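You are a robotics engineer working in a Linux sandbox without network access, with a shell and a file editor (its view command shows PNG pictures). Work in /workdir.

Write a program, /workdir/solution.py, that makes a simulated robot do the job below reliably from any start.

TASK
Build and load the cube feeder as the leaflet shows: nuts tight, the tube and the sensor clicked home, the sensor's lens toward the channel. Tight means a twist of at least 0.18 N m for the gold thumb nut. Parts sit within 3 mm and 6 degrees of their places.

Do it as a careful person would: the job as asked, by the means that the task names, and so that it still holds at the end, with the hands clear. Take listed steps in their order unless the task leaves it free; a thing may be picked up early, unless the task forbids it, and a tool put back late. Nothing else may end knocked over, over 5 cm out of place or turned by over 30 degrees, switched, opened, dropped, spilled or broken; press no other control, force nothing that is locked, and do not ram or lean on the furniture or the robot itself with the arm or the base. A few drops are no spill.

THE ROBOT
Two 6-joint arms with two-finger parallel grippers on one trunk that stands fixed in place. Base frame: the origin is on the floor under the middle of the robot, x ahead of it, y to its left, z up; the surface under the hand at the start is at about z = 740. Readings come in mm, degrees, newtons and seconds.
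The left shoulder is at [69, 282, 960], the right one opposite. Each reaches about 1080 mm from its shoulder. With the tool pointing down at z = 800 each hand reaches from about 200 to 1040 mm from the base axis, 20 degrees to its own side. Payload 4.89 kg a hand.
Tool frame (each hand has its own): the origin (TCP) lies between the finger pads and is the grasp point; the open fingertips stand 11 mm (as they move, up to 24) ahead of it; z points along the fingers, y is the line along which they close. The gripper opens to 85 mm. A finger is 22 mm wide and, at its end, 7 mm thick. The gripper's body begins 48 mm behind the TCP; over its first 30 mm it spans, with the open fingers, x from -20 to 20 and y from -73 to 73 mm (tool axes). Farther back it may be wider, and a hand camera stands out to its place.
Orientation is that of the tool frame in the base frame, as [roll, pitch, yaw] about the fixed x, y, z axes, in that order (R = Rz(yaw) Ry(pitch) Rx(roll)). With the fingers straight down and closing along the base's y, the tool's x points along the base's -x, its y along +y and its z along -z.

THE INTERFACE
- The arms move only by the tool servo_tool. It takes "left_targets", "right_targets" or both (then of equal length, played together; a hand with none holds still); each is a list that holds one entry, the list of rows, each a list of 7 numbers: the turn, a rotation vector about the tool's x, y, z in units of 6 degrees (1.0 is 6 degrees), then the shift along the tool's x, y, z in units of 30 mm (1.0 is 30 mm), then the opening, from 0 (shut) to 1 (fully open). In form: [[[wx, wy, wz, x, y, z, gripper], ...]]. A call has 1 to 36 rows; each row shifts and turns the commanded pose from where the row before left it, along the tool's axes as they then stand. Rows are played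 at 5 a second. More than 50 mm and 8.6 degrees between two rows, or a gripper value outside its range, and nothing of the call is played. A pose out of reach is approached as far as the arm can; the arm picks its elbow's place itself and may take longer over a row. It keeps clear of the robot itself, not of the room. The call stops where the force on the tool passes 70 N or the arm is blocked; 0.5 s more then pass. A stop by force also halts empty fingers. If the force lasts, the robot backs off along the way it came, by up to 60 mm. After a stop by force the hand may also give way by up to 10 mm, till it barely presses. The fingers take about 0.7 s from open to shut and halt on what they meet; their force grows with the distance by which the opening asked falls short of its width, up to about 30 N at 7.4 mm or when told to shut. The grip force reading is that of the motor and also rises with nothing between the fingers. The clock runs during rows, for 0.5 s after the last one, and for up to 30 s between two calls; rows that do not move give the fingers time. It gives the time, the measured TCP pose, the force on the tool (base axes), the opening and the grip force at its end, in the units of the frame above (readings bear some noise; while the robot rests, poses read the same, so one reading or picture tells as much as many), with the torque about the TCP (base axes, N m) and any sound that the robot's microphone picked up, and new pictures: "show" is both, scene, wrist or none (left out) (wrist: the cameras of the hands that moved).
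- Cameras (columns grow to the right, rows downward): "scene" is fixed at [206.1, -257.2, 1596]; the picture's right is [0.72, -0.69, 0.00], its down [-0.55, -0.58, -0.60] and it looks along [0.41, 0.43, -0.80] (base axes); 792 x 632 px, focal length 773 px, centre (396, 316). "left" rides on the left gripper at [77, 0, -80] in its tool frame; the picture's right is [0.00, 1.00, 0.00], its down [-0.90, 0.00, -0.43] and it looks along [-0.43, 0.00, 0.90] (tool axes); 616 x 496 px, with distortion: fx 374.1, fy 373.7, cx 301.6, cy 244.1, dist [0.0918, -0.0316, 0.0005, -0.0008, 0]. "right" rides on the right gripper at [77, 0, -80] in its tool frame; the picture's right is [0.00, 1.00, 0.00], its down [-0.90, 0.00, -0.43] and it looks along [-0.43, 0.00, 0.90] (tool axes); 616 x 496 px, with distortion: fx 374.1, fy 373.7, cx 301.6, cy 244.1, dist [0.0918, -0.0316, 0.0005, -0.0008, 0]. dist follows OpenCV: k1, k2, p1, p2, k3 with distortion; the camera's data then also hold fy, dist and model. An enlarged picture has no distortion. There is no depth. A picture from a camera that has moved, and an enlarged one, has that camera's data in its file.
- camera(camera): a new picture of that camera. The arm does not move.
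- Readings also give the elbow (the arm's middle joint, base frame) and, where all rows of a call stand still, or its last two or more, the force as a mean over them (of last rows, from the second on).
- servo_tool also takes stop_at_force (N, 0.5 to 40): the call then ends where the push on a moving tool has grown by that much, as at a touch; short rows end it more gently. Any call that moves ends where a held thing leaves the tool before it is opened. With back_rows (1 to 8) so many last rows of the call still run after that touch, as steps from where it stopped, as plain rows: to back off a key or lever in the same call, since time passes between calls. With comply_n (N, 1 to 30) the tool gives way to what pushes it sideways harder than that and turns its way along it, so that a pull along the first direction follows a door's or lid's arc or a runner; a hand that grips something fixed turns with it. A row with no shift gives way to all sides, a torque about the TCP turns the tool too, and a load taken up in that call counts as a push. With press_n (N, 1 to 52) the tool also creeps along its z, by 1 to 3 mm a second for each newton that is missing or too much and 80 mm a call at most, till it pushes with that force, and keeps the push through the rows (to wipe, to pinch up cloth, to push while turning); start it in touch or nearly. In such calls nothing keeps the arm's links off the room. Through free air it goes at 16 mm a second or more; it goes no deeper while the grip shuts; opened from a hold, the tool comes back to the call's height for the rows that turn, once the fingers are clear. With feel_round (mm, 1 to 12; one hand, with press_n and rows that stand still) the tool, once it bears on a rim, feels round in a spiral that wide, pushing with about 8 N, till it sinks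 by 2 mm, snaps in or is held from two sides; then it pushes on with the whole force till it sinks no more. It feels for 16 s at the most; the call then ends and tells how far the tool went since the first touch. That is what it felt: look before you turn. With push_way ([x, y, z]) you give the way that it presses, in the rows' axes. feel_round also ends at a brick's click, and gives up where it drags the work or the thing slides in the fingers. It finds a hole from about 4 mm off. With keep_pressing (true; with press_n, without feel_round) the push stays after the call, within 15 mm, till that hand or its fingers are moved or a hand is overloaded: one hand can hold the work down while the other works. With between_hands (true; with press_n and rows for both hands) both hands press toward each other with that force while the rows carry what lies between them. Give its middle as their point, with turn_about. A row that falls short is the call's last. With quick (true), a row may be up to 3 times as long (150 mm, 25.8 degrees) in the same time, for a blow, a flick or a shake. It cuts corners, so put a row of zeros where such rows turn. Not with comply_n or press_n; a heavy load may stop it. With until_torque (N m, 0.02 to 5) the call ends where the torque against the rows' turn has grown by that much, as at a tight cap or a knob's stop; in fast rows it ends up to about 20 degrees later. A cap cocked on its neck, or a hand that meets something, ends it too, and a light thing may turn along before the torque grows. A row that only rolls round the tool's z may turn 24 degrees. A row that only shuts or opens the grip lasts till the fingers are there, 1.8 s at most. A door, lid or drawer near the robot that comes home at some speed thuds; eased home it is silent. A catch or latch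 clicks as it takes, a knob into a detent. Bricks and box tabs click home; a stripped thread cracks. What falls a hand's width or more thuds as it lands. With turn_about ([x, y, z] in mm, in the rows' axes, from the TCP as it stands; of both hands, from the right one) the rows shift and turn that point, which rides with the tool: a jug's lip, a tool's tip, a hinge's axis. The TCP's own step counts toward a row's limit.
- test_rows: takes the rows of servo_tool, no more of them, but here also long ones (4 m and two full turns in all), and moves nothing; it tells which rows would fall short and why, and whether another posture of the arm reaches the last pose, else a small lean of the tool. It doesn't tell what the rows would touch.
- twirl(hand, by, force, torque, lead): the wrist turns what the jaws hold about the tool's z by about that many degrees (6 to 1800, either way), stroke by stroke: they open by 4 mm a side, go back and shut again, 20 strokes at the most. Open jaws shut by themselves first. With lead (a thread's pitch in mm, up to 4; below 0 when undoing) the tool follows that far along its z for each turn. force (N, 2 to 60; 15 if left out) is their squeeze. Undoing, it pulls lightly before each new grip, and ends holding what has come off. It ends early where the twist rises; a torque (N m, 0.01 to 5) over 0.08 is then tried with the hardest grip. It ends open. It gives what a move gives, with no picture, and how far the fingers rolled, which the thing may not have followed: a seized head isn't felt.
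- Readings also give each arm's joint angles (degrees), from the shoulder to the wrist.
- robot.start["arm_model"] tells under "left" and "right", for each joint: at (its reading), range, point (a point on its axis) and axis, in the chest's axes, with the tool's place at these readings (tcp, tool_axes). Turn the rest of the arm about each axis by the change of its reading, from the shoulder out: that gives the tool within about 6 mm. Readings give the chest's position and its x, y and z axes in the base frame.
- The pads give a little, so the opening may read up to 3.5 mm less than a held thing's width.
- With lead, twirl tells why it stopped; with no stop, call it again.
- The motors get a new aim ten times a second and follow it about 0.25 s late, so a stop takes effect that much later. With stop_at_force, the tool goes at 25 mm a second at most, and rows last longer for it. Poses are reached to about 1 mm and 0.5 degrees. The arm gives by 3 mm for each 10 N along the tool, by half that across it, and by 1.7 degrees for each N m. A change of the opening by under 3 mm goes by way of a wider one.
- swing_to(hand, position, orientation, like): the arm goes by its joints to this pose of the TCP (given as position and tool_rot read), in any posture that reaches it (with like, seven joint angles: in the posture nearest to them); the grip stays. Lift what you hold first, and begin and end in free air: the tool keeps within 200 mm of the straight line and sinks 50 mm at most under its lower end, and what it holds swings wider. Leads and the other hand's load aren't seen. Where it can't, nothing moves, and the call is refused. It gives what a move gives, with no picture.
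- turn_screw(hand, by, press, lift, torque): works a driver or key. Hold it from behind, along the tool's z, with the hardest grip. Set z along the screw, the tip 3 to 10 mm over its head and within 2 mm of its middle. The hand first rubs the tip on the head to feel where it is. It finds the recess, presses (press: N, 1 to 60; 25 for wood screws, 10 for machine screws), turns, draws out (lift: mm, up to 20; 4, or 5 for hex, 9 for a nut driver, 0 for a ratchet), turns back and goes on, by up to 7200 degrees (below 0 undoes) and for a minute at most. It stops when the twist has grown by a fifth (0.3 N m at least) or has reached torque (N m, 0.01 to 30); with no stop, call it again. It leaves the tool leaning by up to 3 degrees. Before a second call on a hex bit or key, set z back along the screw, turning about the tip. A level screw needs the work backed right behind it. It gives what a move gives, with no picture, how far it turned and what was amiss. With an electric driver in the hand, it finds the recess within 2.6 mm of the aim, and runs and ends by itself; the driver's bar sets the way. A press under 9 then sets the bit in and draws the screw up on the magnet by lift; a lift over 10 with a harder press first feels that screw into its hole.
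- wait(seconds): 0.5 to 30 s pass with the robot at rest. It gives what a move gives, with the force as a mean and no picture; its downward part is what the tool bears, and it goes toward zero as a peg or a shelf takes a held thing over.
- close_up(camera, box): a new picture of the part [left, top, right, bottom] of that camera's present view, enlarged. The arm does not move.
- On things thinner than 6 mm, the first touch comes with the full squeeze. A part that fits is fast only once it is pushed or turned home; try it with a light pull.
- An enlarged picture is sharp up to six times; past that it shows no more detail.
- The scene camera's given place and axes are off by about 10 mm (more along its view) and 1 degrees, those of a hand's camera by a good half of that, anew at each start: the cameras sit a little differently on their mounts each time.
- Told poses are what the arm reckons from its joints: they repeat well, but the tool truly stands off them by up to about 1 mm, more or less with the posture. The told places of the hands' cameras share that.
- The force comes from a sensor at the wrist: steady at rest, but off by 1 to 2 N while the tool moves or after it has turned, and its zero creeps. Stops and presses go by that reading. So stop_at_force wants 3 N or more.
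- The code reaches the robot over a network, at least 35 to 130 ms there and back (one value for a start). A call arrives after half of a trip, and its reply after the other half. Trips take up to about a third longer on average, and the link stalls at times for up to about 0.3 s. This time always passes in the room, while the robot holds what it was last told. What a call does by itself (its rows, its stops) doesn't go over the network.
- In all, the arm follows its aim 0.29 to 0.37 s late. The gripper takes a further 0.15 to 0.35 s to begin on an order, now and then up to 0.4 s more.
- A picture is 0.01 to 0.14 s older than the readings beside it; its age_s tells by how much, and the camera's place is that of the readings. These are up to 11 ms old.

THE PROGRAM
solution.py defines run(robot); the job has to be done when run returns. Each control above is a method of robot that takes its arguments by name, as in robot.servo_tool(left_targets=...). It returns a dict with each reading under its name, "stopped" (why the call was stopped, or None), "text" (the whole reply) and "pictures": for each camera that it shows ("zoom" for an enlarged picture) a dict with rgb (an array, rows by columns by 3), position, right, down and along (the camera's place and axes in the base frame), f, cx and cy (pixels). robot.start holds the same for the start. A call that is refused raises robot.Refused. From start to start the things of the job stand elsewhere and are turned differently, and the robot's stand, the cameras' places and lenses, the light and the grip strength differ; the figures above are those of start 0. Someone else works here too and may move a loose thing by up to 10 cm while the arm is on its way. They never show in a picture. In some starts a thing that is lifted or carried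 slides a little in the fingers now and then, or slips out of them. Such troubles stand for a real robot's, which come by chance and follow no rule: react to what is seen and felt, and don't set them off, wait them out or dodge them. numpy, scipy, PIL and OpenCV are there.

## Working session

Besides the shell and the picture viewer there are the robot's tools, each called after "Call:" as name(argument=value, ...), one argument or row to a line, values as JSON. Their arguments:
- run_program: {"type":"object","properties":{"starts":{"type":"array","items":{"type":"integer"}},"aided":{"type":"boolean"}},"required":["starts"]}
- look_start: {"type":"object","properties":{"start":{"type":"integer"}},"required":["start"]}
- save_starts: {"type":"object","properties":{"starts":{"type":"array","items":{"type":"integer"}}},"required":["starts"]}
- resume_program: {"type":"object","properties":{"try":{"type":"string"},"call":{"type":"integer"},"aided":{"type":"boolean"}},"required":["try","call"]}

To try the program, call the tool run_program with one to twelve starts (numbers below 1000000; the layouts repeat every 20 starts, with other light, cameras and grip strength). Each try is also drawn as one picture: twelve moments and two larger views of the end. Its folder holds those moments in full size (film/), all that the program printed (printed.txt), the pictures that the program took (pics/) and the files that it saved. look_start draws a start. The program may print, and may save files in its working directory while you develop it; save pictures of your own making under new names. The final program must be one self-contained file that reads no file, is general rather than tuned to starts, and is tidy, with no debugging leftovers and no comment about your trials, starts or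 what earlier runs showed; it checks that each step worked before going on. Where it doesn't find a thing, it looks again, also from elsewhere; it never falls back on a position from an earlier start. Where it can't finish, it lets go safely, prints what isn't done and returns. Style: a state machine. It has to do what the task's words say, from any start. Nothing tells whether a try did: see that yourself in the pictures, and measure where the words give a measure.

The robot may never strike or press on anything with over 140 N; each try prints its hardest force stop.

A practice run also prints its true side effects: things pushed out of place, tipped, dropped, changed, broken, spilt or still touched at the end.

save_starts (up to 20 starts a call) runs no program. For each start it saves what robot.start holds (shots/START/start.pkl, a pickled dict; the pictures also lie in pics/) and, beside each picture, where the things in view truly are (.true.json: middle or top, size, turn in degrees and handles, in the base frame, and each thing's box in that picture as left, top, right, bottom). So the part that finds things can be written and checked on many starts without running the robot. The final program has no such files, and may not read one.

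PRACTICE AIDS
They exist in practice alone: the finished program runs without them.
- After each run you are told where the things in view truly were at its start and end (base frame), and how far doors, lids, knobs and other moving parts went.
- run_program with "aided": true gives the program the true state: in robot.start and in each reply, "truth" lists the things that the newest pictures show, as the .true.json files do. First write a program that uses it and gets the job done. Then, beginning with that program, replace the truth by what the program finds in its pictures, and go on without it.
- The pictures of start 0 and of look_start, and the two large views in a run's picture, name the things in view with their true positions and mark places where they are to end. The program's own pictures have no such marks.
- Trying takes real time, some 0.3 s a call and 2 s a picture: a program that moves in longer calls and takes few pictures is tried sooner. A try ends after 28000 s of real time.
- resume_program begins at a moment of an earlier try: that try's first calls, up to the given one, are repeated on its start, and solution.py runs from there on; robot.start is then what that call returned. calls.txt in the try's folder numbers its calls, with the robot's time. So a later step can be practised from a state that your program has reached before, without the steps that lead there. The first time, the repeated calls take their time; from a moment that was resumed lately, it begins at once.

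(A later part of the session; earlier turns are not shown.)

```bash
cd /workdir && cat src/f_hand.py src/g_arm.py src/h_bench.py
```

```text
# ---------------------------------------------------------------- the gripper

FULL_OPENING = 85.0


def fingertip(opening):
    """How far ahead of the TCP the fingertips stand; they swing on links."""
    return np.sqrt(57.15 ** 2 - (opening / 2 - 5.6) ** 2) - 32.55


def finger_boxes(opening):
    """The fingers as boxes (x0, x1, y0, y1, z0, z1) in the tool's frame."""
    tip, half = fingertip(opening), opening / 2
    boxes = []
    for side in (-1, 1):
        for width, inner, outer, back, front in ((11, 0, 6.6, 6.5, 0), (11, 0, 13.5, 43, 6.5), (18, 3, 31, 72, 43)):
            boxes.append((-width, width, *sorted((side * (half + inner), side * (half + outer))), tip - back, tip - front))
    return boxes


BODY_BOXES = [(-20, 20, -73, 73, -80, -48), (-56, 40, -40, 40, -125, -80), (40, 100, -15, 15, -120, -78),
              (-40, 40, -40, 40, -205, -125), (-55, 55, -55, 55, -300, -205)]


@lru_cache(maxsize=None)
def finger_shape(opening):
    shape = Shape(1)
    for *outline, z0, z1 in finger_boxes(opening):
        shape.block(rectangle(*outline), z0, z1)
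    return shape


def box_points(box, spacing):
    """Points on a box's faces."""
    axes = [np.linspace(low, high, int(np.ceil((high - low) / spacing)) + 1) for low, high in zip(box[::2], box[1::2])]
    points = np.array(list(itertools.product(*axes)))
    return points[np.any((points == box[::2]) | (points == box[1::2]), axis=1)]


@lru_cache(maxsize=None)
def gripper_points(*openings):
    """Points all over the gripper, with its fingers at each of these openings."""
    fingers = [box_points(box, 8) for opening in openings for box in finger_boxes(opening)]
    return np.vstack(fingers + [box_points(box, 22) for box in BODY_BOXES])


def grip_pose(handle, pitch):
    """The tool in a part's frame. A slanting grip is shallower, to keep the pads' corners clear."""
    depth = 9 - 6 * abs(np.sin(np.radians(2 * pitch)))
    return (shift(*handle.point) @ turn(z=handle.twist) @ POINTING_DOWN @ turn(y=pitch)
            @ shift(z=depth - fingertip(handle.width)))


# ---------------------------------------------------------------- one arm

class Setback(Exception):
    """Something went otherwise than planned."""


class Arm:
    def __init__(self, robot, name):
        self.robot, self.name, self.reply = robot, name, robot.start
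        self.side = 1 if name == "left" else -1
        self.home = shift(480, 480 * self.side, 1060) @ POINTING_DOWN
        self.aim = self.pose            # where the rows have left the tool, which strays a little from there
        self.opening = FULL_OPENING     # as last asked for
        self.heard_click = False

        model = robot.start["arm_model"][name]
        joints, across, along = np.array(model["point"]), model["axis"][1], model["axis"][6]
        wrist = model["tcp"] - joints[5]
        self.shoulder = joints[0] + robot.start["chest position"]
        self.offset = (joints[5] - joints[0]) @ across
        self.length = np.linalg.norm(np.cross(np.diff(joints[2:5], axis=0), across), axis=1).sum()
        self.wrist_link, self.tool_length = np.linalg.norm(np.cross(wrist, along)), abs(wrist @ along)

        self.tint = np.full(3, 128, np.float32)
        self.correction = np.eye(4)     # the camera's true pose in the frame of its told pose
        self.first_picture = robot.start["pictures"][name]
        self.mount = inverse(self.pose) @ told_pose(self.first_picture)

    # readings

    def reading(self, name):
        return np.array(self.reply[f"{self.name}_{name}"], float)

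    @property
    def pose(self):
        roll, pitch, yaw = self.reading("tool_rot")
        return shift(*self.reading("position")) @ turn(z=yaw) @ turn(y=pitch) @ turn(x=roll)

    @property
    def width(self):
        return float(self.reading("width"))

    @property
    def holds(self):
        return self.opening == 0 and self.width > 4

    # reach

    def posture(self, pose):
        """The heading of the arm's plane, and the point where the forearm ends."""
        wrist = apply(pose, (0, 0, -self.tool_length)) - self.shoulder
        angle = np.arctan2(wrist[1], wrist[0]) - np.arcsin(np.clip(self.offset / np.hypot(*wrist[:2]), -1, 1))
        forward = unit(np.cross(pose[:3, 2], (-np.sin(angle), np.cos(angle), 0)))
        return np.degrees(angle), self.shoulder + wrist - self.wrist_link * forward

    def stretch(self, pose):
        """The share of its length to which the arm is stretched."""
        span = np.sum((self.posture(pose)[1] - self.shoulder) ** 2) - self.offset ** 2
        return np.sqrt(max(span, 0)) / self.length

    def coordinates(self, pose):
        """Position, slant about x and y, and yaw; a straight line in these never winds the wrist up."""
        axis = np.cross((0, 0, -1), pose[:3, 2])
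        slant = unit(axis) * (180 - lean(pose))
        bearing = self.posture(pose)[0]
        yaw = bearing + wrapped(heading(turn(*-slant) @ pose @ POINTING_DOWN) - bearing)
        return np.array([*position(pose), *slant[:2], yaw])

    def winding(self, pose):
        """About how far the last joint is from its middle."""
        return self.coordinates(pose)[5] - self.posture(pose)[0]

    def reaches(self, pose, slack=0.0):
        return (lean(pose) > 123 - 4 * slack and 0.3 < self.stretch(pose) < 0.975 + 0.012 * slack
                and abs(self.winding(pose)) < 160 + 8 * slack)

    def path(self, waypoints, stride=45.0, swing=8.0):
        """Poses a row apart, from where the tool is through the waypoints."""
        poses = [self.aim]
        for waypoint in waypoints:
            start, end = self.coordinates(poses[-1]), self.coordinates(waypoint)
            count = max(np.linalg.norm((end - start)[:3]) / stride, np.linalg.norm((end - start)[3:]) / swing * 1.2)
            for x, y, z, slant_x, slant_y, yaw in np.linspace(start, end, int(np.ceil(count)) + 1)[1:]:
                poses.append(shift(x, y, z) @ turn(slant_x, slant_y) @ turn(z=yaw) @ POINTING_DOWN)
        return poses

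    # moves

    def call(self, control, **arguments):
        """Calls one of the robot's controls; returns why it stopped early, or None."""
        self.reply = getattr(self.robot, control)(**arguments)
        self.aim = self.pose
        sounds = " ".join(line for line in self.reply["text"].splitlines() if line.startswith("heard"))
        self.heard_click |= "snap" in sounds or "click" in sounds
        return self.reply["stopped"]

    def play(self, poses, rest=0, **options):
        """Moves through the poses and stands still for some rows; returns why it stopped early, or None."""
        steps = [inverse(before) @ after for before, after in itertools.pairwise(poses)] + [np.eye(4)] * rest
        rows = np.array([[*rotation_vector(step) / 6, *position(step) / 30, self.opening / FULL_OPENING]
                         for step in steps]).tolist()
        held, stopped = self.holds, None
        while rows and not stopped:
            stopped = self.call("servo_tool", **{f"{self.name}_targets": [rows[:36]]}, **options)
            rows = rows[36:]
        if held and not self.holds:
            raise Setback("the fingers are empty")
        if not stopped and near(self.pose, poses[-1], 2, 1):
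            stray, doubt = inverse(poses[-1]) @ self.pose, min(0.3 + distance_between(poses[0], poses[-1]) / 250, 1)
            self.aim = poses[-1] @ shift(*doubt * position(stray)) @ turn(*0.3 * rotation_vector(stray))
        return stopped

    def move(self, *waypoints, stride=45.0):
        """Moves through free air."""
        for route in (waypoints, waypoints[-1:]):
            if stopped := self.play(self.path(route, stride), rest=2):
                raise Setback(f"the move was stopped: {stopped}")
            if near(self.pose, waypoints[-1], 5, 3):
                return
        raise Setback("the move fell short")

    def feel_to(self, pose, force=5.0, stride=2.0):
        """Moves slowly toward a pose; tells whether it met something on the way."""
        return bool(self.play(self.path([pose], stride, swing=2), rest=1, stop_at_force=force))

    def press(self, force, rows=6, **options):
        """Presses straight down."""
        self.play([self.aim], rest=rows, press_n=force, push_way=(-self.pose[2, :3]).tolist(), **options)

    def set_jaws(self, opening):
        self.opening = float(min(opening, FULL_OPENING))
        self.play([self.aim], rest=1)

    def loosen(self):
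        """Opens the fingers gently, so that what they hold gets no push."""
        openings = np.clip(self.width + np.array([-6, -2.5, 1, 4.5, 10]), 0, FULL_OPENING).tolist()
        self.opening = openings[-1]
        self.call("servo_tool", **{f"{self.name}_targets": [[[0] * 6 + [width / FULL_OPENING] for width in openings]]})

    # the hand's camera

    def view_of(self, picture, told):
        lens = picture.get("dist")
        view = View(np.asarray(picture["rgb"], np.float32), np.array([picture["f"], picture.get("fy") or picture["f"]]),
                    np.array([picture["cx"], picture["cy"]]) - 0.5, None if lens is None else np.array(lens, float),
                    moved_to(told, position(self.pose @ self.mount)) @ self.correction, self.tint)
        return view.behind([(finger_shape(round(self.width)), self.pose)])

    def look(self):
        picture = self.robot.camera(camera=self.name)["pictures"][self.name]
        return self.view_of(picture, told_pose(picture))

    def look_closely(self, point, radius):
        """An enlarged picture of a thing of this radius at a point, and of what lies about it."""
        half = max(1.2 * radius, 55)
        wide = self.view_of(self.first_picture, self.pose @ self.mount)
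        reach = wide.size * np.clip(half * wide.scale_at(point) / wide.size[1], 0.09, 0.5)
        middle = np.clip(wide.project(point), reach, wide.size - reach)
        box = [round(value) for value in (*(middle - reach), *(middle + reach))]
        picture = self.robot.close_up(camera=self.name, box=box)["pictures"]["zoom"]
        return self.view_of(picture, told_pose(picture))

    def viewpoint(self, point, distance, yaw=0.0, pitch=0.0):
        """The tool's pose from which the camera sees a point well clear of the fingers."""
        sight = apply(self.mount @ self.correction @ turn(x=10), (0, 0, distance))
        return shift(*point) @ turn(z=yaw) @ POINTING_DOWN @ turn(y=pitch) @ shift(*-sight)


def told_pose(picture):
    pose = shift(*picture["position"])
    axes = np.column_stack([picture["right"], picture["down"], picture["along"]])
    pose[:3, :3] = Rotation.from_matrix(axes).as_matrix()
    return pose


def calibrated(sightings):
    """From (camera pose, feeder pose) pairs: the camera's correction, the feeder's pose and the misfit (mm)."""
    marks = np.array(list(itertools.product((-80, 80), (-55, 55), (10, 45))), float)
    first = sightings[0][1]
    level = shift(*position(first)) @ turn(z=heading(first))

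    def unpacked(numbers):
        return nudged(np.eye(4), numbers[:6]), shift(*numbers[6:9]) @ level @ turn(z=numbers[9])

    def misfits(numbers):
        correction, feeder = unpacked(numbers)
        return np.ravel([apply(camera @ correction @ inverse(camera) @ seen, marks) - apply(feeder, marks)
                         for camera, seen in sightings])

    result = least_squares(misfits, np.zeros(10), loss="soft_l1", f_scale=0.3)
    return *unpacked(result.x), float(np.sqrt(np.mean(result.fun ** 2)))


# ---------------------------------------------------------------- the bench and ways across it

PITCHES = (0, 15, -15, 30, -30, 40, -40, 50, -50, 90, -90, 130, -130, 140, -140, 180)
HOVER = 55.0            # the hand looks at a part from this far before its grip
WORK_RADIUS = 620.0     # parts are looked for within this distance of the feeder


@dataclass
class Plan:
    """How a part is to be taken, and where to."""
    arm: Arm
    handle: Handle
    grip: np.ndarray        # the tool in the part's frame
    opening: int
    target: np.ndarray      # the part's pose at the end
    to_seat: bool           # else to a free spot, for a better grip


class Bench:
    """What is known to stand where."""

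    def __init__(self, feeder, leaflet):
        self.feeder, self.leaflet = feeder, leaflet
        self.fitted = []
        self.loose = []

    @property
    def level(self):
        return self.feeder.pose[2, 3]

    def things(self, *but):
        return [thing for thing in (self.feeder, self.leaflet, *self.fitted, *self.loose) if thing not in but]

    def solids(self, *but):
        return [thing.solid for thing in self.things(*but)]

    def opaque_solids(self, point):
        """What may hide a thing at a point from a close view."""
        return [thing.solid for thing in self.things()
                if thing.kind is not TUBE and np.linalg.norm(thing.middle - point) < thing.kind.shape.radius + 100]

    def lacks(self, kind):
        return sum(thing.kind is kind for thing in self.things()) < kind.count

    def forget(self, thing):
        self.loose = [other for other in self.loose if other is not thing]

    def free_patches(self, view, kind):
        return [point for point in patches(view.behind(self.solids()), kind, self.level)
                if np.linalg.norm(point - position(self.feeder.pose)) < WORK_RADIUS]

    def scan(self, arm):
        """Brings the list of loose things up to date with what one hand's camera sees."""
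        view = arm.look()
        for thing in self.loose:
            clear = view.behind(self.solids(thing))
            if clear.shows(thing.corners).mean() > 0.8 and colour_overlap(clear, thing.kind, thing.pose) < 0.5 * thing.colour - 0.1:
                print("   forget", thing.kind.name, colour_overlap(clear, thing.kind, thing.pose))  #DEV
                self.forget(thing)
        for kind in filter(self.lacks, LOOSE_KINDS):
            for point in self.free_patches(view, kind)[:3]:
                if self.lacks(kind):
                    close = arm.look_closely(point, kind.shape.radius + 20).behind(self.solids())
                    thing = identify(close, kind, point, self.level)
                    print("   seen", show(thing), close.shows(thing.corners).mean())  #DEV
                    if thing.sure and close.shows(thing.corners).mean() > 0.6:
                        self.loose.append(thing)
        return view

    def clues(self, view, kind, mask):
        """Points where the patches of a mask would put a thing of this kind, lying on whatever is there."""
        eye, found = position(view.pose), []
        for pixels in blobs(mask):
            rays = view.rays(pixels[::len(pixels) // 100 + 1])
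            hits = [shape.entries(apply(inverse(pose), eye), rays @ pose[:3, :3]) for shape, pose in self.solids()]
            reach = np.vstack([*hits, (self.level - eye[2]) / np.minimum(rays[:, 2], -0.1)]).min(axis=0)
            point = eye + unit(rays.mean(axis=0)) * (np.percentile(reach, 15) - 12)
            if 0.12 < len(pixels) / view.scale_at(point) ** 2 / paint_of(kind)[1] < 8:
                found.append(point)
        return found

    def room(self, points, *but):
        """The least gap between some points and the things on the bench, up to 40 mm."""
        least = 40.0
        for thing in self.things(*but):
            shape = thing.kind.shape
            own = apply(inverse(thing.pose), points)
            nearby = np.all(np.abs(own - shape.middle) < np.ptp(shape.corners, axis=0) / 2 + least, axis=1)
            least = shape.gaps(own[nearby]).min(initial=least)
        return least

    def route(self, arm, goal, load=None):
        """Waypoints to a goal that keep the gripper, and the load's points in its frame, clear of everything."""
        points = gripper_points(round(arm.width), round(max(arm.opening, arm.width)))
        if load is not None:
            points = np.vstack([points, load])
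        margin = min(15.0, *(self.room(apply(pose, points)) - 1 for pose in (arm.pose, goal)))
        height = max(arm.pose[2, 3], goal[2, 3], self.level + 80 + points[:, 2].max())
        for rise, pull in sorted(itertools.product((0, 25, 50, 90, 140, 220), (0, 60, 130, 220)), key=sum):
            waypoints = [shift(-pull, 0, height + rise - pose[2, 3]) @ pose for pose in (arm.pose, goal)] + [goal]
            if (all(arm.reaches(pose, slack=1) for pose in waypoints[1:]) and arm.stretch(waypoints[0]) < 0.99 and
                    all(self.room(apply(pose, points)) >= margin for pose in arm.path(waypoints, stride=15))):
                return waypoints
        raise Setback("there is no clear way")

    def grips(self, arms, kind, pose, pitches, *but):
        """The grips that suit a part at a pose, as {(arm, pitch, class of twist): (cost, handle, opening)}."""
        found = {}
        for pitch, handle in itertools.product(pitches, kind.handles):
            tool, closed = pose @ grip_pose(handle, pitch), round(handle.width)
            way = [tool, tool @ shift(z=-HOVER / 2), tool @ shift(z=-HOVER), shift(z=HOVER) @ tool]
            able = [arm for arm in arms if all(map(arm.reaches, way)) and arm.posture(tool)[1][2] > self.level + 85]
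            if not able or apply(tool, gripper_points(closed))[:, 2].min() < self.level + 1:
                continue
            rooms = {closed + spare: min(self.room(apply(step, gripper_points(closed, closed + spare)), *but)
                                         for step in way) for spare in (24, 16, 9)}
            opening = max(rooms, key=lambda width: min(rooms[width], (width - closed) / 2))
            if rooms[opening] < 1.5:
                continue
            for arm in able:
                cost = ((arm.winding(tool) / 130) ** 2 + 10 * max(arm.stretch(tool) - 0.88, 0)
                        + max(10 - rooms[opening], 0) / 3 + (180 - lean(tool)) / 12)
                key = arm, pitch, handle.twist % kind.symmetry
                if key not in found or cost < found[key][0]:
                    found[key] = cost, handle, opening
        return found

    def free_spot(self, *but):
        """A point on the table, in easy reach of both arms, with the most room about it."""
        def elbow_room(spot):
            return min(np.linalg.norm(apply(thing.pose, thing.kind.shape.table[:, :3]) - spot, axis=1).min()
                       for thing in self.things(*but))

        spots = np.array(list(itertools.product(range(460, 661, 25), range(-200, 201, 25), [self.level])))
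        return max(spots, key=lambda spot: min(elbow_room(spot), 150) - 0.1 * abs(spot[1]))

    def plan(self, arms, part, seat, seat_pitches):
        """The first leg of the cheapest way to bring a part to its seat, set down between legs if need be."""
        kind = part.kind
        takes = self.grips(arms, kind, part.pose, PITCHES, part)
        ends = [(0.0, seat, self.grips(arms, kind, seat, seat_pitches, part))]

        def best_leg(starts):
            legs = [(starts[key][0] + grips[key][0] + further, key, pose, grips[key][1])
                    for further, pose, grips in ends for key in starts if key in grips]
            return min(legs, key=lambda leg: leg[0], default=None)

        if best_leg(takes) is None:
            spot = self.free_spot(part)
            poses = [shift(*spot) @ turn(z=yaw) @ resting(kind, rest) for rest in kind.rests for yaw in range(0, 360, 45)]
            stops = [(pose, self.grips(arms, kind, pose, PITCHES, part)) for pose in poses]
            for _ in range(3):
                ends += [(leg[0] + 5, pose, grips) for pose, grips in stops if (leg := best_leg(grips))]
        if best_leg(takes) is None:
            raise Setback(f"no grip on the {kind.name} is free and in reach")
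        _, key, target, end_handle = best_leg(takes)
        (arm, pitch, _), (_, handle, opening) = key, takes[key]
        print("   plan", arm.name, "pitch", pitch, "twist", handle.twist, end_handle.twist, "opening", opening, "cost %.2f" % best_leg(takes)[0], target is seat)  #DEV
        return Plan(arm, handle, grip_pose(handle, pitch), opening,
                    target @ turn(z=end_handle.twist - handle.twist), target is seat)
```

```bash
cd /workdir && sed -n 1,300p src/i_job.py
```

```text
# ---------------------------------------------------------------- the job

LOOKOUT_HEIGHT = 1080.0
LOOKOUTS = [("left", 520, 250, 0), ("left", 760, 250, 0), ("right", 520, -130, 0), ("right", 760, -130, 0),
            ("right", 800, -330, 25), ("right", 620, -330, 0), ("right", 430, -260, 0), ("right", 430, 30, 0),
            ("right", 660, 40, 0), ("left", 780, 60, 0), ("left", 820, 430, -25), ("left", 620, 450, 0),
            ("left", 430, 330, 0)]      # arm, x, y, yaw
CALIBRATION_VIEWS = [(0, 15), (-55, 15), (-85, -30), (0, -35), (85, -30), (55, 15),
                     (45, -15), (-40, -15), (0, -10), (45, -45), (-25, -45)]     # yaw, pitch
STRAIGHT_DOWN = 15.4    # the pitch at which a viewpoint lies right above its point
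ALL_SIDES = [(0, STRAIGHT_DOWN), (75, -15), (-75, -15), (0, -20), (40, -5), (-40, -5), (0, -35)]
SEAT_HOVER = 14.0       # a part is looked at this far above the rim of its seat
THREAD_PITCH = 1.0
SNUG, TIGHT, FIRM = 0.1, 0.21, 0.28     # N m; the task asks for 0.18
CLICK_FORCE = 20.0      # N
SETBACKS_ALLOWED = 10   # for each step


class State(Enum):
    FIND_FEEDER = auto()
    CALIBRATE = auto()
    SURVEY = auto()
    REVIEW = auto()
    CHOOSE = auto()
    SEARCH_NEARBY = auto()
    SEARCH_CLOSELY = auto()
    SEARCH_WIDELY = auto()
    PLAN = auto()
    APPROACH = auto()
    GRASP = auto()
    CARRY = auto()
    SET_DOWN = auto()
    ALIGN = auto()
    INSERT = auto()
    CLICK = auto()
    RUN_DOWN = auto()
    TIGHTEN = auto()
    CENTRE = auto()
    RELEASE = auto()
    VERIFY = auto()
    RECOVER = auto()
    GIVE_UP = auto()
    FINISH = auto()
    DONE = auto()


class Job:
    """The state machine. Each state is the method of its name, which returns the next state."""

    def __init__(self, robot):
        self.robot = robot
        self.arms = {name: Arm(robot, name) for name in ("left", "right")}
        self.arm = self.arms["right"]   # the one at work
        self.bench = None
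        self.steps = list(STEPS)        # those still to do
        self.tries = Counter()          # within the present step
        self.part = None                # the thing being fetched
        self.plan_now = None
        self.held = None                # its pose in the tool's frame
        self.fastened = False           # whether it has clicked or come tight
        self.overview = None            # an arm, its pose, and its view of the feeder before this step
        self.clues = []                 # points where a lost part may lie
        self.resettings = 0             # how often the pusher was set right again

    def run(self):
        state = State.FIND_FEEDER
        state = dev_resume(self, state)  #DEV
        while state is not State.DONE:
            dev_state(self, state)  #DEV
            try:
                state = getattr(self, state.name.lower())()
            except (Setback, self.robot.Refused) as setback:
                print(f"{state.name}: {setback}")
                state = self.after_setback(state)

    def after_setback(self, state):
        self.tries["setbacks"] += 1
        if state in (State.GIVE_UP, State.FINISH):
            return State.FINISH if state is State.GIVE_UP else State.DONE
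        if self.bench is None or self.tries["setbacks"] > SETBACKS_ALLOWED:
            return State.GIVE_UP
        return state if state in (State.CALIBRATE, State.SURVEY) else State.RECOVER

    # helpers

    @property
    def step(self):
        return self.steps[0]

    @property
    def at_hand(self):
        return [thing for thing in self.bench.loose if thing.kind is self.step.kind]

    @property
    def base(self):
        return next(thing for thing in self.bench.things() if thing.kind is self.step.base)

    @property
    def seat(self):
        """The pose of the present step's seat."""
        return self.base.pose @ shift(*self.step.seat)

    @property
    def rim_height(self):
        return self.step.rim - self.step.seat[2]

    @property
    def height(self):
        """How far the held part is above its seat."""
        return (self.arm.pose @ self.held)[2, 3] - self.seat[2, 3]

    def seat_for(self, pose):
        return self.step.kind.turned_like(self.seat, pose)

    def over_seat(self, height):
        """The tool's pose that has the held part this far above its seat; after a miss, a little aside."""
        misses = self.tries["misses"]
        aside = apply(turn(z=137 * misses), (min(0.3 * misses, 0.9), 0, height))
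        return shift(*aside) @ self.seat_for(self.arm.pose @ self.held) @ inverse(self.held)

    def use(self, arm):
        """Puts an arm to work and the other out of its way."""
        if arm is not self.arm:
            self.travel(self.arm.home)
            self.arm = arm

    def travel(self, goal):
        arm = self.arm
        if self.bench is None:
            arm.move(goal)
        elif self.held is None:
            arm.move(*self.bench.route(arm, goal))
        else:
            arm.move(*self.bench.route(arm, goal, apply(self.held, self.part.kind.shape.table[::3, :3])), stride=35)

    def go_to_lookout(self, name, x, y, yaw):
        self.use(self.arms[name])
        self.arm.opening = FULL_OPENING
        self.travel(shift(x, y, LOOKOUT_HEIGHT) @ turn(z=yaw) @ POINTING_DOWN)

    def viewpoints(self, point, distance, angles):
        """Takes the hand in turn to those viewpoints on a point that are free and in reach."""
        for yaw, pitch in angles:
            pose = self.arm.viewpoint(point, distance, yaw, pitch)
            if self.arm.reaches(pose) and self.bench.room(apply(pose, gripper_points(FULL_OPENING))) > 20:
                self.arm.opening = FULL_OPENING
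                self.travel(pose)
                yield pose

    def measure_base(self):
        """Locates the present step's base afresh, from where the hand is."""
        base = self.base
        view = self.arm.look().behind(self.bench.solids(base))
        if self.part is not None:
            view = view.behind([self.part.solid])
        seen = refit([view], base.kind, base.pose, STANDING)
        print("   base", show(seen), np.round(position(seen.pose) - position(base.pose), 2))  #DEV
        if seen.edges > 0.4 and distance_between(seen.pose, base.pose) < 4:
            base.pose = seen.pose

    def measure_held(self):
        """Finds how the part lies in the fingers."""
        arm, kind = self.arm, self.part.kind
        view = arm.look_closely(apply(arm.pose @ self.held, kind.shape.middle), kind.shape.radius)
        seen = held_match(view.behind(self.bench.opaque_solids(position(arm.pose))), kind, arm.pose, self.held)
        print("   held", show(seen), np.round(position(inverse(arm.pose) @ seen.pose) - position(self.held), 2), np.round(rotation_vector(inverse(arm.pose) @ seen.pose @ inverse(self.held)), 1))  #DEV
        if seen.edges > 0.4:
            self.held = inverse(arm.pose) @ seen.pose
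        self.part.pose = arm.pose @ self.held

    def let_go(self):
        """Opens the fingers a little and draws the hand back."""
        arm = self.arm
        if self.held is not None:
            self.part.pose, self.held = arm.pose @ self.held, None
        if arm.opening == 0:
            arm.loosen()
        arm.move(arm.aim @ shift(z=-HOVER), stride=15)

    # states

    def find_feeder(self):
        views, sightings = [], []
        for count, lookout in enumerate(LOOKOUTS, 1):
            self.go_to_lookout(*lookout)
            view = self.arm.look()
            if not self.tries[self.arm]:
                self.arm.tint = view.tint = np.median(view.rgb[:view.size[1] // 2], axis=(0, 1))
            self.tries[self.arm] += 1
            views.append(view)
            sightings += [refit([view], FEEDER, identify(view, FEEDER, point, TABLE_HEIGHT).pose, ASKEW)
                          for point in patches(view, FEEDER, TABLE_HEIGHT)[:2]]
            best = max(sightings, key=lambda thing: thing.merit, default=None)
            if count >= 4 and best is not None and best.sure:
                feeder = Thing(FEEDER, shift(*best.pose[:2, 3], TABLE_HEIGHT) @ turn(z=heading(best.pose)))
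                if leaflet := find_leaflet(views, feeder.pose):
                    self.bench = Bench(feeder, leaflet)
                    return State.CALIBRATE
        raise Setback("the feeder and its leaflet don't show")

    def calibrate(self):
        """Finds where each camera truly sits, from views of the feeder."""
        feeder = self.bench.feeder
        for arm in sorted(self.arms.values(), key=lambda arm: arm is not self.arm):
            self.use(arm)
            sightings = []
            for _ in self.viewpoints(feeder.middle, 250 + 10 * self.tries["setbacks"], CALIBRATION_VIEWS):
                view = arm.look_closely(feeder.middle, 105)
                guesses = [feeder.pose @ shift(x) for x in (-14, 0, 14)]
                seen = best_match(view, FEEDER, guesses, span=22, spread=ASKEW)
                print("   cal", show(seen))  #DEV
                if seen.sure:
                    sightings.append((view.pose, seen.pose))
                if len(sightings) == 6:
                    break
            if len(sightings) < 4:
                raise Setback("the feeder shows in too few pictures")
            correction, pose, misfit = calibrated(sightings)
            print("   calibrated", arm.name, np.round(position(correction), 2), np.round(rotation_vector(correction), 2), np.round(position(pose), 2), heading(pose), misfit)  #DEV
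            if misfit > 1.2:
                raise Setback("the pictures of the feeder disagree")
            arm.correction, feeder.pose = arm.correction @ correction, pose
        return State.SURVEY

    def survey(self):
        views = []
        for lookout in LOOKOUTS:
            if len(views) >= 4 and not any(self.bench.lacks(step.kind) for step in self.steps):
                break
            self.go_to_lookout(*lookout)
            views.append(self.bench.scan(self.arm))
        self.bench.leaflet = find_leaflet(views[:4], self.bench.feeder.pose) or self.bench.leaflet
        return State.REVIEW

    def review(self):
        """Between steps: pictures the feeder as it now is, and sees that the pusher, which lies loose, has stayed."""
        bench = self.bench
        self.tries.clear()
        self.part, self.fastened = None, False
        next(self.viewpoints(bench.feeder.middle, 300, [(yaw, pitch) for pitch in (10, -5) for yaw in (0, 40, -40)]), None)
        self.overview = self.arm, self.arm.pose, self.arm.look()
        for pusher in (thing for thing in bench.fitted if thing.kind is PUSHER):
            view = self.arm.look_closely(bench.feeder.middle, 95)
            feeder = refit([view.behind(bench.solids(bench.feeder))], FEEDER, bench.feeder.pose, STANDING)
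            place = feeder.pose @ shift(*STEPS[0].seat)
            seen = best_match(view.behind(bench.solids(pusher)), PUSHER, [place], span=40)
            print("   review", show(seen), np.round(position(inverse(place) @ seen.pose), 2))  #DEV
            if seen.likely and abs((inverse(place) @ seen.pose)[0, 3]) > 1.3 and self.resettings < 4:
                self.resettings += 1
                bench.fitted.remove(pusher)
                bench.loose.append(seen)
                self.steps.insert(0, STEPS[0])
        return State.CHOOSE if self.steps else State.FINISH

    def choose(self):
        self.clues = []
        if not self.at_hand:
            return State.SEARCH_WIDELY if self.part is None else State.SEARCH_NEARBY
        self.part = min(self.at_hand, key=lambda thing: distance_between(thing.pose, self.seat))
        return State.PLAN

    def search_nearby(self):
        """Looks over the table about where the part was last."""
        for _ in self.viewpoints((*self.part.middle[:2], self.bench.level), 340, [(0, 0), (70, 5), (-70, 5)]):
            view = self.bench.scan(self.arm)
            if self.at_hand:
                return State.CHOOSE
            self.clues += self.bench.clues(view, self.step.kind, view.coloured(self.step.kind.colour))
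        arm, pose, earlier = self.overview
        self.use(arm)
        arm.opening = FULL_OPENING
        self.travel(pose)
        view = arm.look()
        changes = self.bench.clues(view, self.step.kind, view.changed_since(earlier, self.bench.level + 25))
        self.clues = [point for points in (changes, self.clues)
                      for point in sorted(points, key=lambda point: np.linalg.norm(point - self.part.middle))]
        return State.SEARCH_CLOSELY

    def search_closely(self):
        """Follows up the clues, from several sides, for a part that lies on or against other things."""
        bench, kind = self.bench, self.step.kind
        for _ in range(4):
            if not self.clues:
                break
            point = self.clues[0]
            self.clues = [other for other in self.clues if np.linalg.norm((other - point)[:2]) > kind.shape.radius]
            views = [self.arm.look_closely(point, kind.shape.radius + 25).behind(bench.opaque_solids(point))
                     for _ in itertools.islice(self.viewpoints(point, 220, ALL_SIDES), 3)]
            print("   clue", np.round(point, 1), len(views))  #DEV
            for first in range(len(views) - 1):
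                seen = locate(views[first:] + views[:first], kind, point)
                print("   located", show(seen), bench.room(seen.corners), seen.corners[:, 2].min())  #DEV
                if seen.likely and bench.room(seen.corners) > -2.5 and seen.corners[:, 2].min() > bench.level - 3:
                    seen.pose = kind.right_way_up(seen.pose)
                    bench.loose.append(seen)
                    return State.CHOOSE
        return State.SEARCH_WIDELY

    def search_widely(self):
        self.tries["sweeps"] += 1
```

```bash
cd /workdir && sed -n 300,545p src/i_job.py; cat dev/build.py dev/tap.py dev/x_slip.py dev/rl.py dev/ed.py dev/ev.sh dev/tr.sh
```

```text
        self.tries["sweeps"] += 1
        if self.tries["sweeps"] > 2:
            print(f"the {self.step.kind.name} doesn't show anywhere")
            return State.GIVE_UP
        for lookout in sorted(LOOKOUTS, key=lambda lookout: lookout[0] != self.arm.name):
            self.go_to_lookout(*lookout)
            view = self.bench.scan(self.arm)
            if self.at_hand:
                return State.CHOOSE
            self.clues += self.bench.free_patches(view, self.step.kind)
        return State.SEARCH_CLOSELY

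    def plan(self):
        step = self.step
        seat = shift(z=self.rim_height - 8) @ self.seat if step.joint is Joint.DROPPED else self.seat
        pitches = (0,) if step.joint is Joint.SCREWED else (0, 15, -15, 30, -30)
        self.plan_now = self.bench.plan(self.arms.values(), self.part, seat, pitches)
        return State.APPROACH

    def approach(self):
        plan, part = self.plan_now, self.part
        self.use(plan.arm)
        self.arm.opening = plan.opening
        self.travel(part.pose @ plan.grip @ shift(z=-HOVER))
        before = list(self.bench.loose)
        self.bench.scan(self.arm)
        return State.GRASP if self.bench.loose == before else State.CHOOSE

    def track_part(self):
        part = self.part
        view = self.arm.look_closely(part.middle, part.kind.shape.radius).behind(self.bench.solids(part))
        seen = best_match(view, part.kind, [part.pose], span=5)
        print("   track", show(seen), np.round(position(seen.pose) - position(part.pose), 2))  #DEV
        if not seen.sure:
            raise Setback(f"the {part.kind.name} is no longer where it was")
        part.pose = part.kind.turned_like(seen.pose, part.pose)

    def grasp(self):
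        arm, plan, part = self.arm, self.plan_now, self.part
        self.track_part()
        arm.move(part.pose @ plan.grip @ shift(z=-0.7 * HOVER))
        if arm.feel_to(part.pose @ plan.grip, force=6, stride=5):
            raise Setback("the fingers met something")
        self.track_part()
        if distance_between(arm.pose, part.pose @ plan.grip) > 1.5:
            arm.move(part.pose @ plan.grip)
        arm.set_jaws(0)
        if abs(arm.width - plan.handle.width) > 4:
            raise Setback(f"the fingers shut to {arm.width:.1f} mm")
        self.bench.forget(part)
        self.held = inverse(arm.pose) @ part.pose
        self.held = shift(y=-apply(self.held, plan.handle.point)[1]) @ self.held
        along = (inverse(self.seat) @ part.pose)[0, 3] if part.kind is PUSHER else 0
        if self.height < self.rim_height and near(part.pose, self.seat_for(part.pose) @ shift(along, 0, self.height), 3, 6):
            return State.INSERT
        if arm.feel_to(shift(z=25) @ arm.aim, force=12, stride=5):
            raise Setback(f"the {part.kind.name} didn't come up freely")
        return State.CARRY

    def carry(self):
        plan = self.plan_now
        self.measure_held()
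        if not plan.to_seat:
            self.travel(shift(z=25) @ plan.target @ inverse(self.held))
            return State.SET_DOWN
        self.travel(shift(z=self.rim_height + SEAT_HOVER) @ self.seat_for(plan.target) @ inverse(self.held))
        return State.ALIGN

    def set_down(self):
        self.measure_held()
        target = self.plan_now.target @ inverse(self.held)
        self.arm.move(shift(z=8) @ target, stride=10)
        self.arm.feel_to(shift(z=-3) @ target, force=4, stride=1)
        self.let_go()
        self.bench.scan(self.arm)
        return State.CHOOSE

    def align(self):
        self.measure_held()
        if not near(inverse(self.held), self.plan_now.grip, 9, 12):
            print(f"ALIGN: the {self.part.kind.name} has shifted in the fingers")
            self.plan_now.to_seat, self.plan_now.target = False, moved_to(self.plan_now.target, self.bench.free_spot())
            return State.CARRY
        self.measure_base()
        self.arm.move(self.over_seat(self.rim_height + 3), stride=10)
        return State.INSERT

    def insert(self):
        arm, step = self.arm, self.step
        arm.heard_click = False
        depth, allowed = -1.0, {Joint.CLICKED: 4.0, Joint.SCREWED: 7.3}.get(step.joint, 2.0)
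        if step.joint is Joint.DROPPED:
            fingers = apply(inverse(self.held), gripper_points(round(arm.width)))[:, 2].min()
            depth, allowed = self.rim_height - fingers + 1.5, self.rim_height - 5
        arm.feel_to(self.over_seat(depth), stride=1.5)
        print("   height", round(self.height, 2), np.round(position(inverse(self.seat) @ arm.pose @ self.held), 2))  #DEV
        if self.height > allowed:
            self.measure_held()
        if self.height > allowed and step.kind not in (PUSHER, BRIDGE):
            arm.press(12, feel_round=3)
            self.measure_held()
            print("   height", round(self.height, 2), np.round(position(inverse(self.seat) @ arm.pose @ self.held), 2))  #DEV
        if self.height > allowed:
            self.tries["misses"] += 1
            raise Setback(f"the {step.kind.name} stopped {self.height:.1f} mm above its seat")
        return {Joint.LAID: State.RELEASE, Joint.CLICKED: State.CLICK, Joint.SCREWED: State.RUN_DOWN,
                Joint.DROPPED: State.CENTRE}[step.joint]

    def click(self):
        """Presses the part home; if it isn't heard to click, a light pull tells whether it is fast."""
        arm = self.arm
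        arm.press(CLICK_FORCE)
        print("   click", arm.heard_click, round(self.height, 2))  #DEV
        self.fastened = arm.heard_click or arm.feel_to(shift(z=16) @ arm.aim, force=4, stride=1)
        if not self.fastened:
            raise Setback(f"the {self.part.kind.name} didn't click")
        return State.RELEASE

    def twirl(self, by, torque):
        """Sets the fingers squarely about the nut and turns it; tells whether the twist rose to the torque."""
        arm, nut = self.arm, self.part
        arm.opening = NUT.handles[0].width + 8
        arm.move(NUT.turned_like(nut.pose, arm.pose @ POINTING_DOWN) @ grip_pose(NUT.handles[0], 0))
        stopped = arm.call("twirl", hand=arm.name, by=by, lead=THREAD_PITCH, torque=torque) or ""
        sunk = THREAD_PITCH * abs(arm.reply["fingers rolled"]) / 360
        nut.pose = shift(z=max(nut.pose[2, 3] - self.seat[2, 3] - sunk, 0)) @ self.seat
        if "nothing" in stopped:
            raise Setback("the fingers lost the nut")
        return "torque" in stopped

    def run_down(self):
        """Starts the nut on its thread without letting go, then spins it down till it is snug."""
        arm, stud = self.arm, shift(*self.seat[:2, 3], 0)
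        arm.play([stud @ turn(z=-angle) @ inverse(stud) @ arm.aim for angle in range(0, 121, 8)], until_torque=FIRM)
        self.part.pose, self.held = shift(z=self.height) @ self.seat, None
        arm.loosen()
        if not any(self.twirl(900, SNUG) for _ in range(5)):
            raise Setback("the nut doesn't run down")
        return State.TIGHTEN

    def tighten(self):
        """Turns the nut as hard as the fingers can be trusted to, and tests that it then stands the twist asked."""
        for _ in range(4):
            self.twirl(150, FIRM)
            self.fastened = self.twirl(40, TIGHT) and abs(self.arm.reply["fingers rolled"]) < 15
            if self.fastened:
                return State.RELEASE
        raise Setback("the nut didn't come tight")

    def centre(self):
        """Brings a cube to the middle of the tube's mouth, so that it falls without brushing the walls."""
        self.measure_held()
        self.measure_base()
        goal = self.over_seat(self.height)
        for _ in range(6):
            print("   centre", np.round(position(inverse(self.seat) @ self.arm.pose @ self.held), 2), np.round(rotation_vector(self.arm.pose @ inverse(goal)), 2))  #DEV
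            if np.linalg.norm((self.arm.pose - goal)[:2, 3]) < 0.4:
                break
            self.arm.move(goal)
        return State.RELEASE

    def release(self):
        self.let_go()
        return State.VERIFY

    def sight_at_seat(self):
        """The part as it shows in or just above its seat; None if it doesn't, from several sides."""
        kind, point = self.step.kind, apply(self.seat, (0, 0, self.rim_height))
        yaw = heading(self.arm.pose @ POINTING_DOWN)
        pitch = STRAIGHT_DOWN if kind in CUBES else -10
        angles = [(yaw + change, slant) for slant in (pitch, 10) for change in (0, 60, -60, 120, -120)]
        if kind is CUBES[0]:
            yaw = heading(self.bench.feeder.pose) + 180
            angles = [(yaw + change, slant) for change in (0, -15, 15, -25) for slant in (-40, -30)]
        for _ in itertools.islice(self.viewpoints(point, 190, angles), 3):
            self.measure_base()
            seat = self.seat_for(self.part.pose)
            middle = apply(seat, kind.shape.middle)
            view = self.arm.look_closely(middle, kind.shape.radius)
            if kind is CUBES[0]:
                seat = self.seat_for(self.bench.feeder.pose)
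                print("   verify foot", foot_line(view, seat))  #DEV
                if (offset := foot_line(view, seat)) is not None:
                    return Thing(kind, seat @ shift(offset))
            elif kind in CUBES:
                print("   verify face", colour_overlap(view, kind, seat))  #DEV
                if colour_overlap(view, kind, seat) > 0.7:
                    return Thing(kind, seat)
            else:
                view = view.behind(self.bench.opaque_solids(middle))
                matches = [best_match(view, kind, [seat @ shift(z=height)], span=10, spread=PROPPED)
                           for height in np.arange(0, self.rim_height + 4, 7)]
                seen = max(matches, key=lambda thing: thing.merit + 0.1 * (thing is matches[0]))
                print("   verify", show(seen), np.round(position(inverse(seat) @ seen.pose), 2), np.round(rotation_vector(inverse(seat) @ seen.pose), 1), [round(float(m.merit), 2) for m in matches])  #DEV
                if seen.likely:
                    return seen
        return None

    def verify(self):
        step, seen = self.step, self.sight_at_seat()
        if seen is None:
            print(f"VERIFY: the {step.kind.name} is not at its seat")
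            return State.CHOOSE
        seat = self.seat_for(seen.pose)
        if step.joint is Joint.DROPPED:
            if not near(seen.pose, seat, 3, 6):
                print(f"not right: the {step.kind.name} fell {distance_between(seen.pose, seat):.1f} mm beside its place")
        elif not near(seen.pose, seat, 3, 6) or not (self.fastened or step.joint is Joint.LAID):
            print(f"VERIFY: the {step.kind.name} is not home")
            self.bench.loose.append(seen)
            return State.CHOOSE
        self.bench.fitted.append(Thing(step.kind, seat))
        print(f"done: {self.steps.pop(0).title}")
        return State.REVIEW

    def recover(self):
        arm, part = self.arm, self.part
        if self.held is not None and arm.holds:
            arm.move(shift(z=12) @ arm.aim, stride=6)
            return State.CARRY
        self.bench.forget(part)
        self.let_go()
        by_seat = part is not None and np.linalg.norm((part.pose - self.seat)[:2, 3]) < 25
        return State.VERIFY if by_seat else State.CHOOSE

    def give_up(self):
        print("not done: " + "; ".join(step.title for step in self.steps))
        if self.held is not None and self.arm.holds:
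            spot = moved_to(self.arm.pose @ self.held, self.bench.free_spot()) @ inverse(self.held)
            self.travel(shift(z=40) @ spot)
            self.arm.feel_to(shift(z=-5) @ spot)
            self.let_go()
        return State.FINISH

    def finish(self):
        self.arm.opening = FULL_OPENING
        self.travel(self.arm.home)
        return State.DONE


def run(robot):
    Job(robot).run()
"""build.py [final] | [resume RUN CALL [hookfile]]"""
import sys,glob,pickle,base64,zlib
src=''.join(open(f).read() for f in sorted(glob.glob('/workdir/src/*.py')))
a=sys.argv[1:]
if a[:1]==['final']:
    src=''.join(l for l in src.splitlines(True) if '#DEV' not in l)
else:
    src+=open('/workdir/dev/tap.py').read()
    if a[:1]==['resume']:
        L=pickle.load(open(f'/workdir/runs/{a[1]}/log.pkl','rb')); n=int(a[2])
        _,st,fr=([s for s in L["states"] if s[0]==n] or [s for s in L["states"] if s[0]<n][::-1])[0]
        last=[c[3] for c in L['calls'] if c[0]<=n and 'left_position' in c[3]][-1]
        last={k:v for k,v in last.items() if k not in('truth','pictures')}
        blob=base64.b64encode(zlib.compress(pickle.dumps(dict(count=n,state=st,frozen=fr,start=L['start'],last=last))))
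        src+=f'\nRESUME=pickle.loads(zlib.decompress(base64.b64decode({blob!r})))\n'
        if len(a)>3: src+=open(a[3]).read()
        print('resume at',st)
open('/workdir/solution.py','w').write(src); compile(src,'solution.py','exec'); print(len(src.splitlines()),'lines')


# ================================================================ development harness
import pickle, time, base64, zlib
np.set_printoptions(suppress=True, linewidth=200)
LOG = {"calls": [], "states": []}
RESUME = None
HOOK = None
SPENT = Counter()


def show(thing):
    return "%s %s yaw %.1f lean %.1f e%.2f c%.2f" % (thing.kind.name, np.round(thing.middle, 1), heading(thing.pose), lean(thing.pose), thing.edges, thing.colour)


KINDS = {k.name: k for k in LOOSE_KINDS + [FEEDER, LEAFLET]}


def freeze(job):
    ids = {}
    def enc(o):
        if isinstance(o, Kind): return ("K", o.name)
        if isinstance(o, Step): return ("S", STEPS.index(o))
        if isinstance(o, Arm): return ("A", o.name)
        if isinstance(o, State): return ("E", o.name)
        if isinstance(o, (Thing, Plan, Bench, Handle)):
            if id(o) not in ids:
                ids[id(o)] = None
                ids[id(o)] = (type(o).__name__, {k: enc(v) for k, v in vars(o).items()})
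            return ("O", id(o))
        if isinstance(o, Counter): return ("C", [(enc(k), v) for k, v in o.items()])
        if isinstance(o, View): return ("W", (o.rgb.astype(np.uint8), o.focal, o.centre, o.lens, o.pose, o.tint)) if not hasattr(o, "packed") else ("W", o.packed)
        if isinstance(o, tuple) and len(o) == 3 and isinstance(o[2], View):
            o[2].packed = enc(o[2])[1]
            return ("L", [enc(v) for v in o])
        if isinstance(o, list): return ("L", [enc(v) for v in o])
        return ("V", copy.deepcopy(o))
    top = {k: enc(v) for k, v in vars(job).items() if k not in ("robot", "arms")}
    arms = {n: {k: copy.deepcopy(v) for k, v in vars(a).items() if k not in ("robot", "reply", "first_picture")} for n, a in job.arms.items()}
    return top, arms, ids


def thaw(job, frozen):
    top, arms, ids = frozen
    made = {}
    def dec(e):
        t, v = e
        if t == "K": return KINDS[v]
        if t == "W": return View(v[0].astype(np.float32), *v[1:])
        if t == "S": return STEPS[v]
        if t == "A": return job.arms[v]
        if t == "E": return State[v]
        if t == "C": return Counter({dec(k): n for k, n in v})
        if t == "L": return [dec(x) for x in v]
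        if t == "O":
            if v not in made:
                made[v] = object.__new__(globals()[ids[v][0]])
                vars(made[v]).update({k: dec(x) for k, x in ids[v][1].items()})
            return made[v]
        return copy.deepcopy(v)
    for n, d in arms.items(): vars(job.arms[n]).update(d)
    vars(job).update({k: dec(v) for k, v in top.items()})


def dev_state(job, state):
    n = job.robot.count
    LOG["states"].append((n, state.name, freeze(job)))
    print("== %s @%d %s" % (state.name, n, job.steps[0].kind.name if job.steps else ""))


def dev_resume(job, state):
    if RESUME is None: return state
    thaw(job, RESUME["frozen"])
    return (HOOK(job) if HOOK else None) or State[RESUME["state"]]


def slim(reply):
    out = dict(reply)
    out["pictures"] = {k: {a: (b.shape if a == "rgb" else b) for a, b in p.items()} for k, p in (reply.get("pictures") or {}).items()}
    return out


class Tap:
    def __init__(self, robot):
        self._robot, self.Refused, self.start, self.count = robot, robot.Refused, dict(robot.start), 0
        if RESUME:
            self.count = RESUME["count"]
            self.start = {**RESUME["start"], **RESUME["last"], **robot.start}
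            self.start["pictures"] = {k: {**p, "rgb": np.zeros(p["rgb"], np.uint8)} for k, p in RESUME["start"]["pictures"].items()}
        LOG["start"] = slim(self.start)

    def __getattr__(self, name):
        def call(**arguments):
            t0 = time.time()
            reply = getattr(self._robot, name)(**arguments)
            SPENT[name] += time.time() - t0
            self.count += 1
            LOG["calls"].append((self.count, name, arguments, slim(reply)))
            if "left_position" in reply:
                h = arguments.get("hand") or ("left" if "left_targets" in arguments else "right")
                rows = arguments.get(h + "_targets", [[]])[0]
                extra = [l for l in reply["text"].split("\n") if not l.startswith(("left_", "right_", "chest", "time_s", "left joints", "right joints"))]
                print("  #%d %s %s n%d %s t%.0f p%s r%s f%s tz%.2f w%.1f g%.0f %s" % (self.count, name[:5], h[0], len(rows), {k: v for k, v in arguments.items() if "targets" not in k and k not in ("push_way", "hand")} or "", reply["time_s"], reply[h + "_position"], reply[h + "_tool_rot"], reply[h + "_force"], reply[h + "_ft_torque"][2], reply[h + "_width"], reply[h + "_finger_force"], " | ".join(extra)))
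            return reply
        return call


_run = run


def run(robot):
    import io, contextlib, traceback
    text, t0 = io.StringIO(), time.time()
    tap = Tap(robot)
    try:
        with contextlib.redirect_stdout(text):
            _run(tap)
    except Exception:
        text.write(traceback.format_exc())
    finally:
        pickle.dump(LOG, open("log.pkl", "wb"))
        open("trace.txt", "w").write(text.getvalue())
    lines = text.getvalue().split("\n")
    print("done", sum(l.startswith("done") for l in lines), "real %.0f s" % (time.time() - t0), {k: round(v) for k, v in SPENT.items()})
    print("\n".join([l for l in lines if l and not l.startswith((" ", "==", "done", "leaflet"))][-12:]))

class Job2(Job):
    """drops parts on purpose; skips the twirling"""
    def travel(self, goal):
        arm = self.arm
        if not hasattr(Job2, 'rng') and self.bench and self.part: Job2.rng = np.random.default_rng(SEED + int(self.bench.feeder.pose[0, 3] * 100))
        if self.held is None or self.tries["drops"] >= DROPS or not self.plan_now.to_seat or self.step.kind.name not in ONLY:
            return Job.travel(self, goal)
        self.tries["drops"] += 1
        path = arm.path(self.bench.route(arm, goal, apply(self.held, self.part.kind.shape.table[::3, :3])), 35)
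        far = Job2.rng.uniform(0, FAR)
        k = next(i for i, p in enumerate(path) if np.linalg.norm((p - goal)[:2, 3]) <= far)
        k = max(k - 2, 0)
        steps = [inverse(a) @ b for a, b in itertools.pairwise(path[:k + 4])] + [np.eye(4)] * 2
        rows = [[*rotation_vector(s) / 6, *position(s) / 30, (arm.width + 6) / 85 * (i >= k)] for i, s in enumerate(steps)]
        for i in range(0, len(rows), 36):
            arm.call("servo_tool", **{f"{arm.name}_targets": [np.array(rows[i:i + 36]).tolist()]})
        arm.set_jaws(0)
        self.tries["setbacks"] -= 1
        raise Setback("dropped " + self.step.kind.name)

    def twirl(self, by, torque):
        return Job.twirl(self, by, torque)

    def survey(self):
        self.steps = [s for s in self.steps if s.kind is not NUT or NUTS]
        return Job.survey(self)


SEED, DROPS, FAR, NUTS = 1, 1, 90, False
ONLY = [k.name for k in LOOSE_KINDS]
_run = lambda robot: Job2(robot).run()
from core import *
exec(open('/workdir/dev/tap.py').read())
class Run:
    def __init__(s,name):
        s.dir=glob.glob(f'/workdir/runs/{name}')[0]; s.L=pickle.load(open(s.dir+'/log.pkl','rb')); s.name=os.path.basename(s.dir)
        s.calls={c[0]:c for c in s.L['calls']}
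    def job(s,n):
        """the job as of the last state entered before call n, with the readings before call n"""
        class R: Refused=KeyError
        R.start=dict(s.L['start']); R.start['pictures']={k:{**p,'rgb':np.zeros(p['rgb'],np.uint8)} for k,p in R.start['pictures'].items()}
        j=Job(R); st=[x for x in s.L['states'] if x[0]<n][-1]; thaw(j,st[2]); j.state=st[1]
        last=[c[3] for c in s.L['calls'] if c[0]<n and 'left_position' in c[3]]
        for a in j.arms.values(): a.reply=last[-1] if last else R.start
        return j
    def picture(s,n):
        k,p=next(iter(s.calls[n][3]['pictures'].items()))
        files=sorted((f for f in glob.glob(s.dir+'/pics/*.png')),key=lambda f:int(os.path.basename(f).split('_')[0]))
        order=[m for m,c in s.calls.items() if c[3]['pictures']]
        f=files[len(files)-len(order)+order.index(n)]
        return {**p,'rgb':np.array(Image.open(f))[...,:3]}
    def view(s,n):
        j=s.job(n); p=s.picture(n); a=j.arms[s.calls[n][2]['camera']]
        return j,a.view_of(p,told_pose(p))
    def pics(s,state=None):
        out=[]
        for n,c in s.calls.items():
            if c[1] in('camera','close_up'):
                st=[x for x in s.L['states'] if x[0]<n][-1]
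                if state is None or st[1] in state.split(): out.append(n)
        return out
def sub(f,a,b):
    s=open('/workdir/src/'+f).read(); assert s.count(a)>=1,(f,a); open('/workdir/src/'+f,'w').write(s.replace(a,b,1))
def span(f,a,z,b):
    s=open('/workdir/src/'+f).read(); i=s.index(a); j=s.index(z,i) if z else len(s); open('/workdir/src/'+f,'w').write(s[:i]+b+s[j:])
#!/bin/bash
# ev.sh RUN [from] [to]: events only
awk -v a=${2:-0} -v b=${3:-99999} '/^  #[0-9]+/{n=substr($1,2)+0; match($0,/ t[0-9]+ /); t=substr($0,RSTART+1,RLENGTH-2)} n>=a&&n<=b&&!/^  #|^==|^   (cal|base|held|centre|height|review|click)|^leaflet/{sub(/^ +/,""); print n,t,$0}' /workdir/runs/$1/trace.txt | sed -E 's/([0-9]\.[0-9]{2})[0-9]+/\1/g; s/ +/ /g' | cut -c1-140 | uniq
#!/bin/bash
# tr.sh RUN FROMCALL TOCALL
awk -v a=$2 -v b=$3 '/^  #[0-9]+/{n=substr($1,2)+0} /^== /{n=substr($3,2)+0} n>=a&&n<=b' /workdir/runs/$1/trace.txt | sed -E "s/\{'by[^}]*\}//; s/the twist at the wrist rose to the torque asked for/TQ/; s/stopped in row ([0-9]+) \([a-z]+ hand\): the (.{22}).*/stop \1 \2/; s/\{'stop[^}]*\}//; s/fingers rolled/roll/; s/ servo//; s/, / /g; s/^ +//" | cut -c1-170
```

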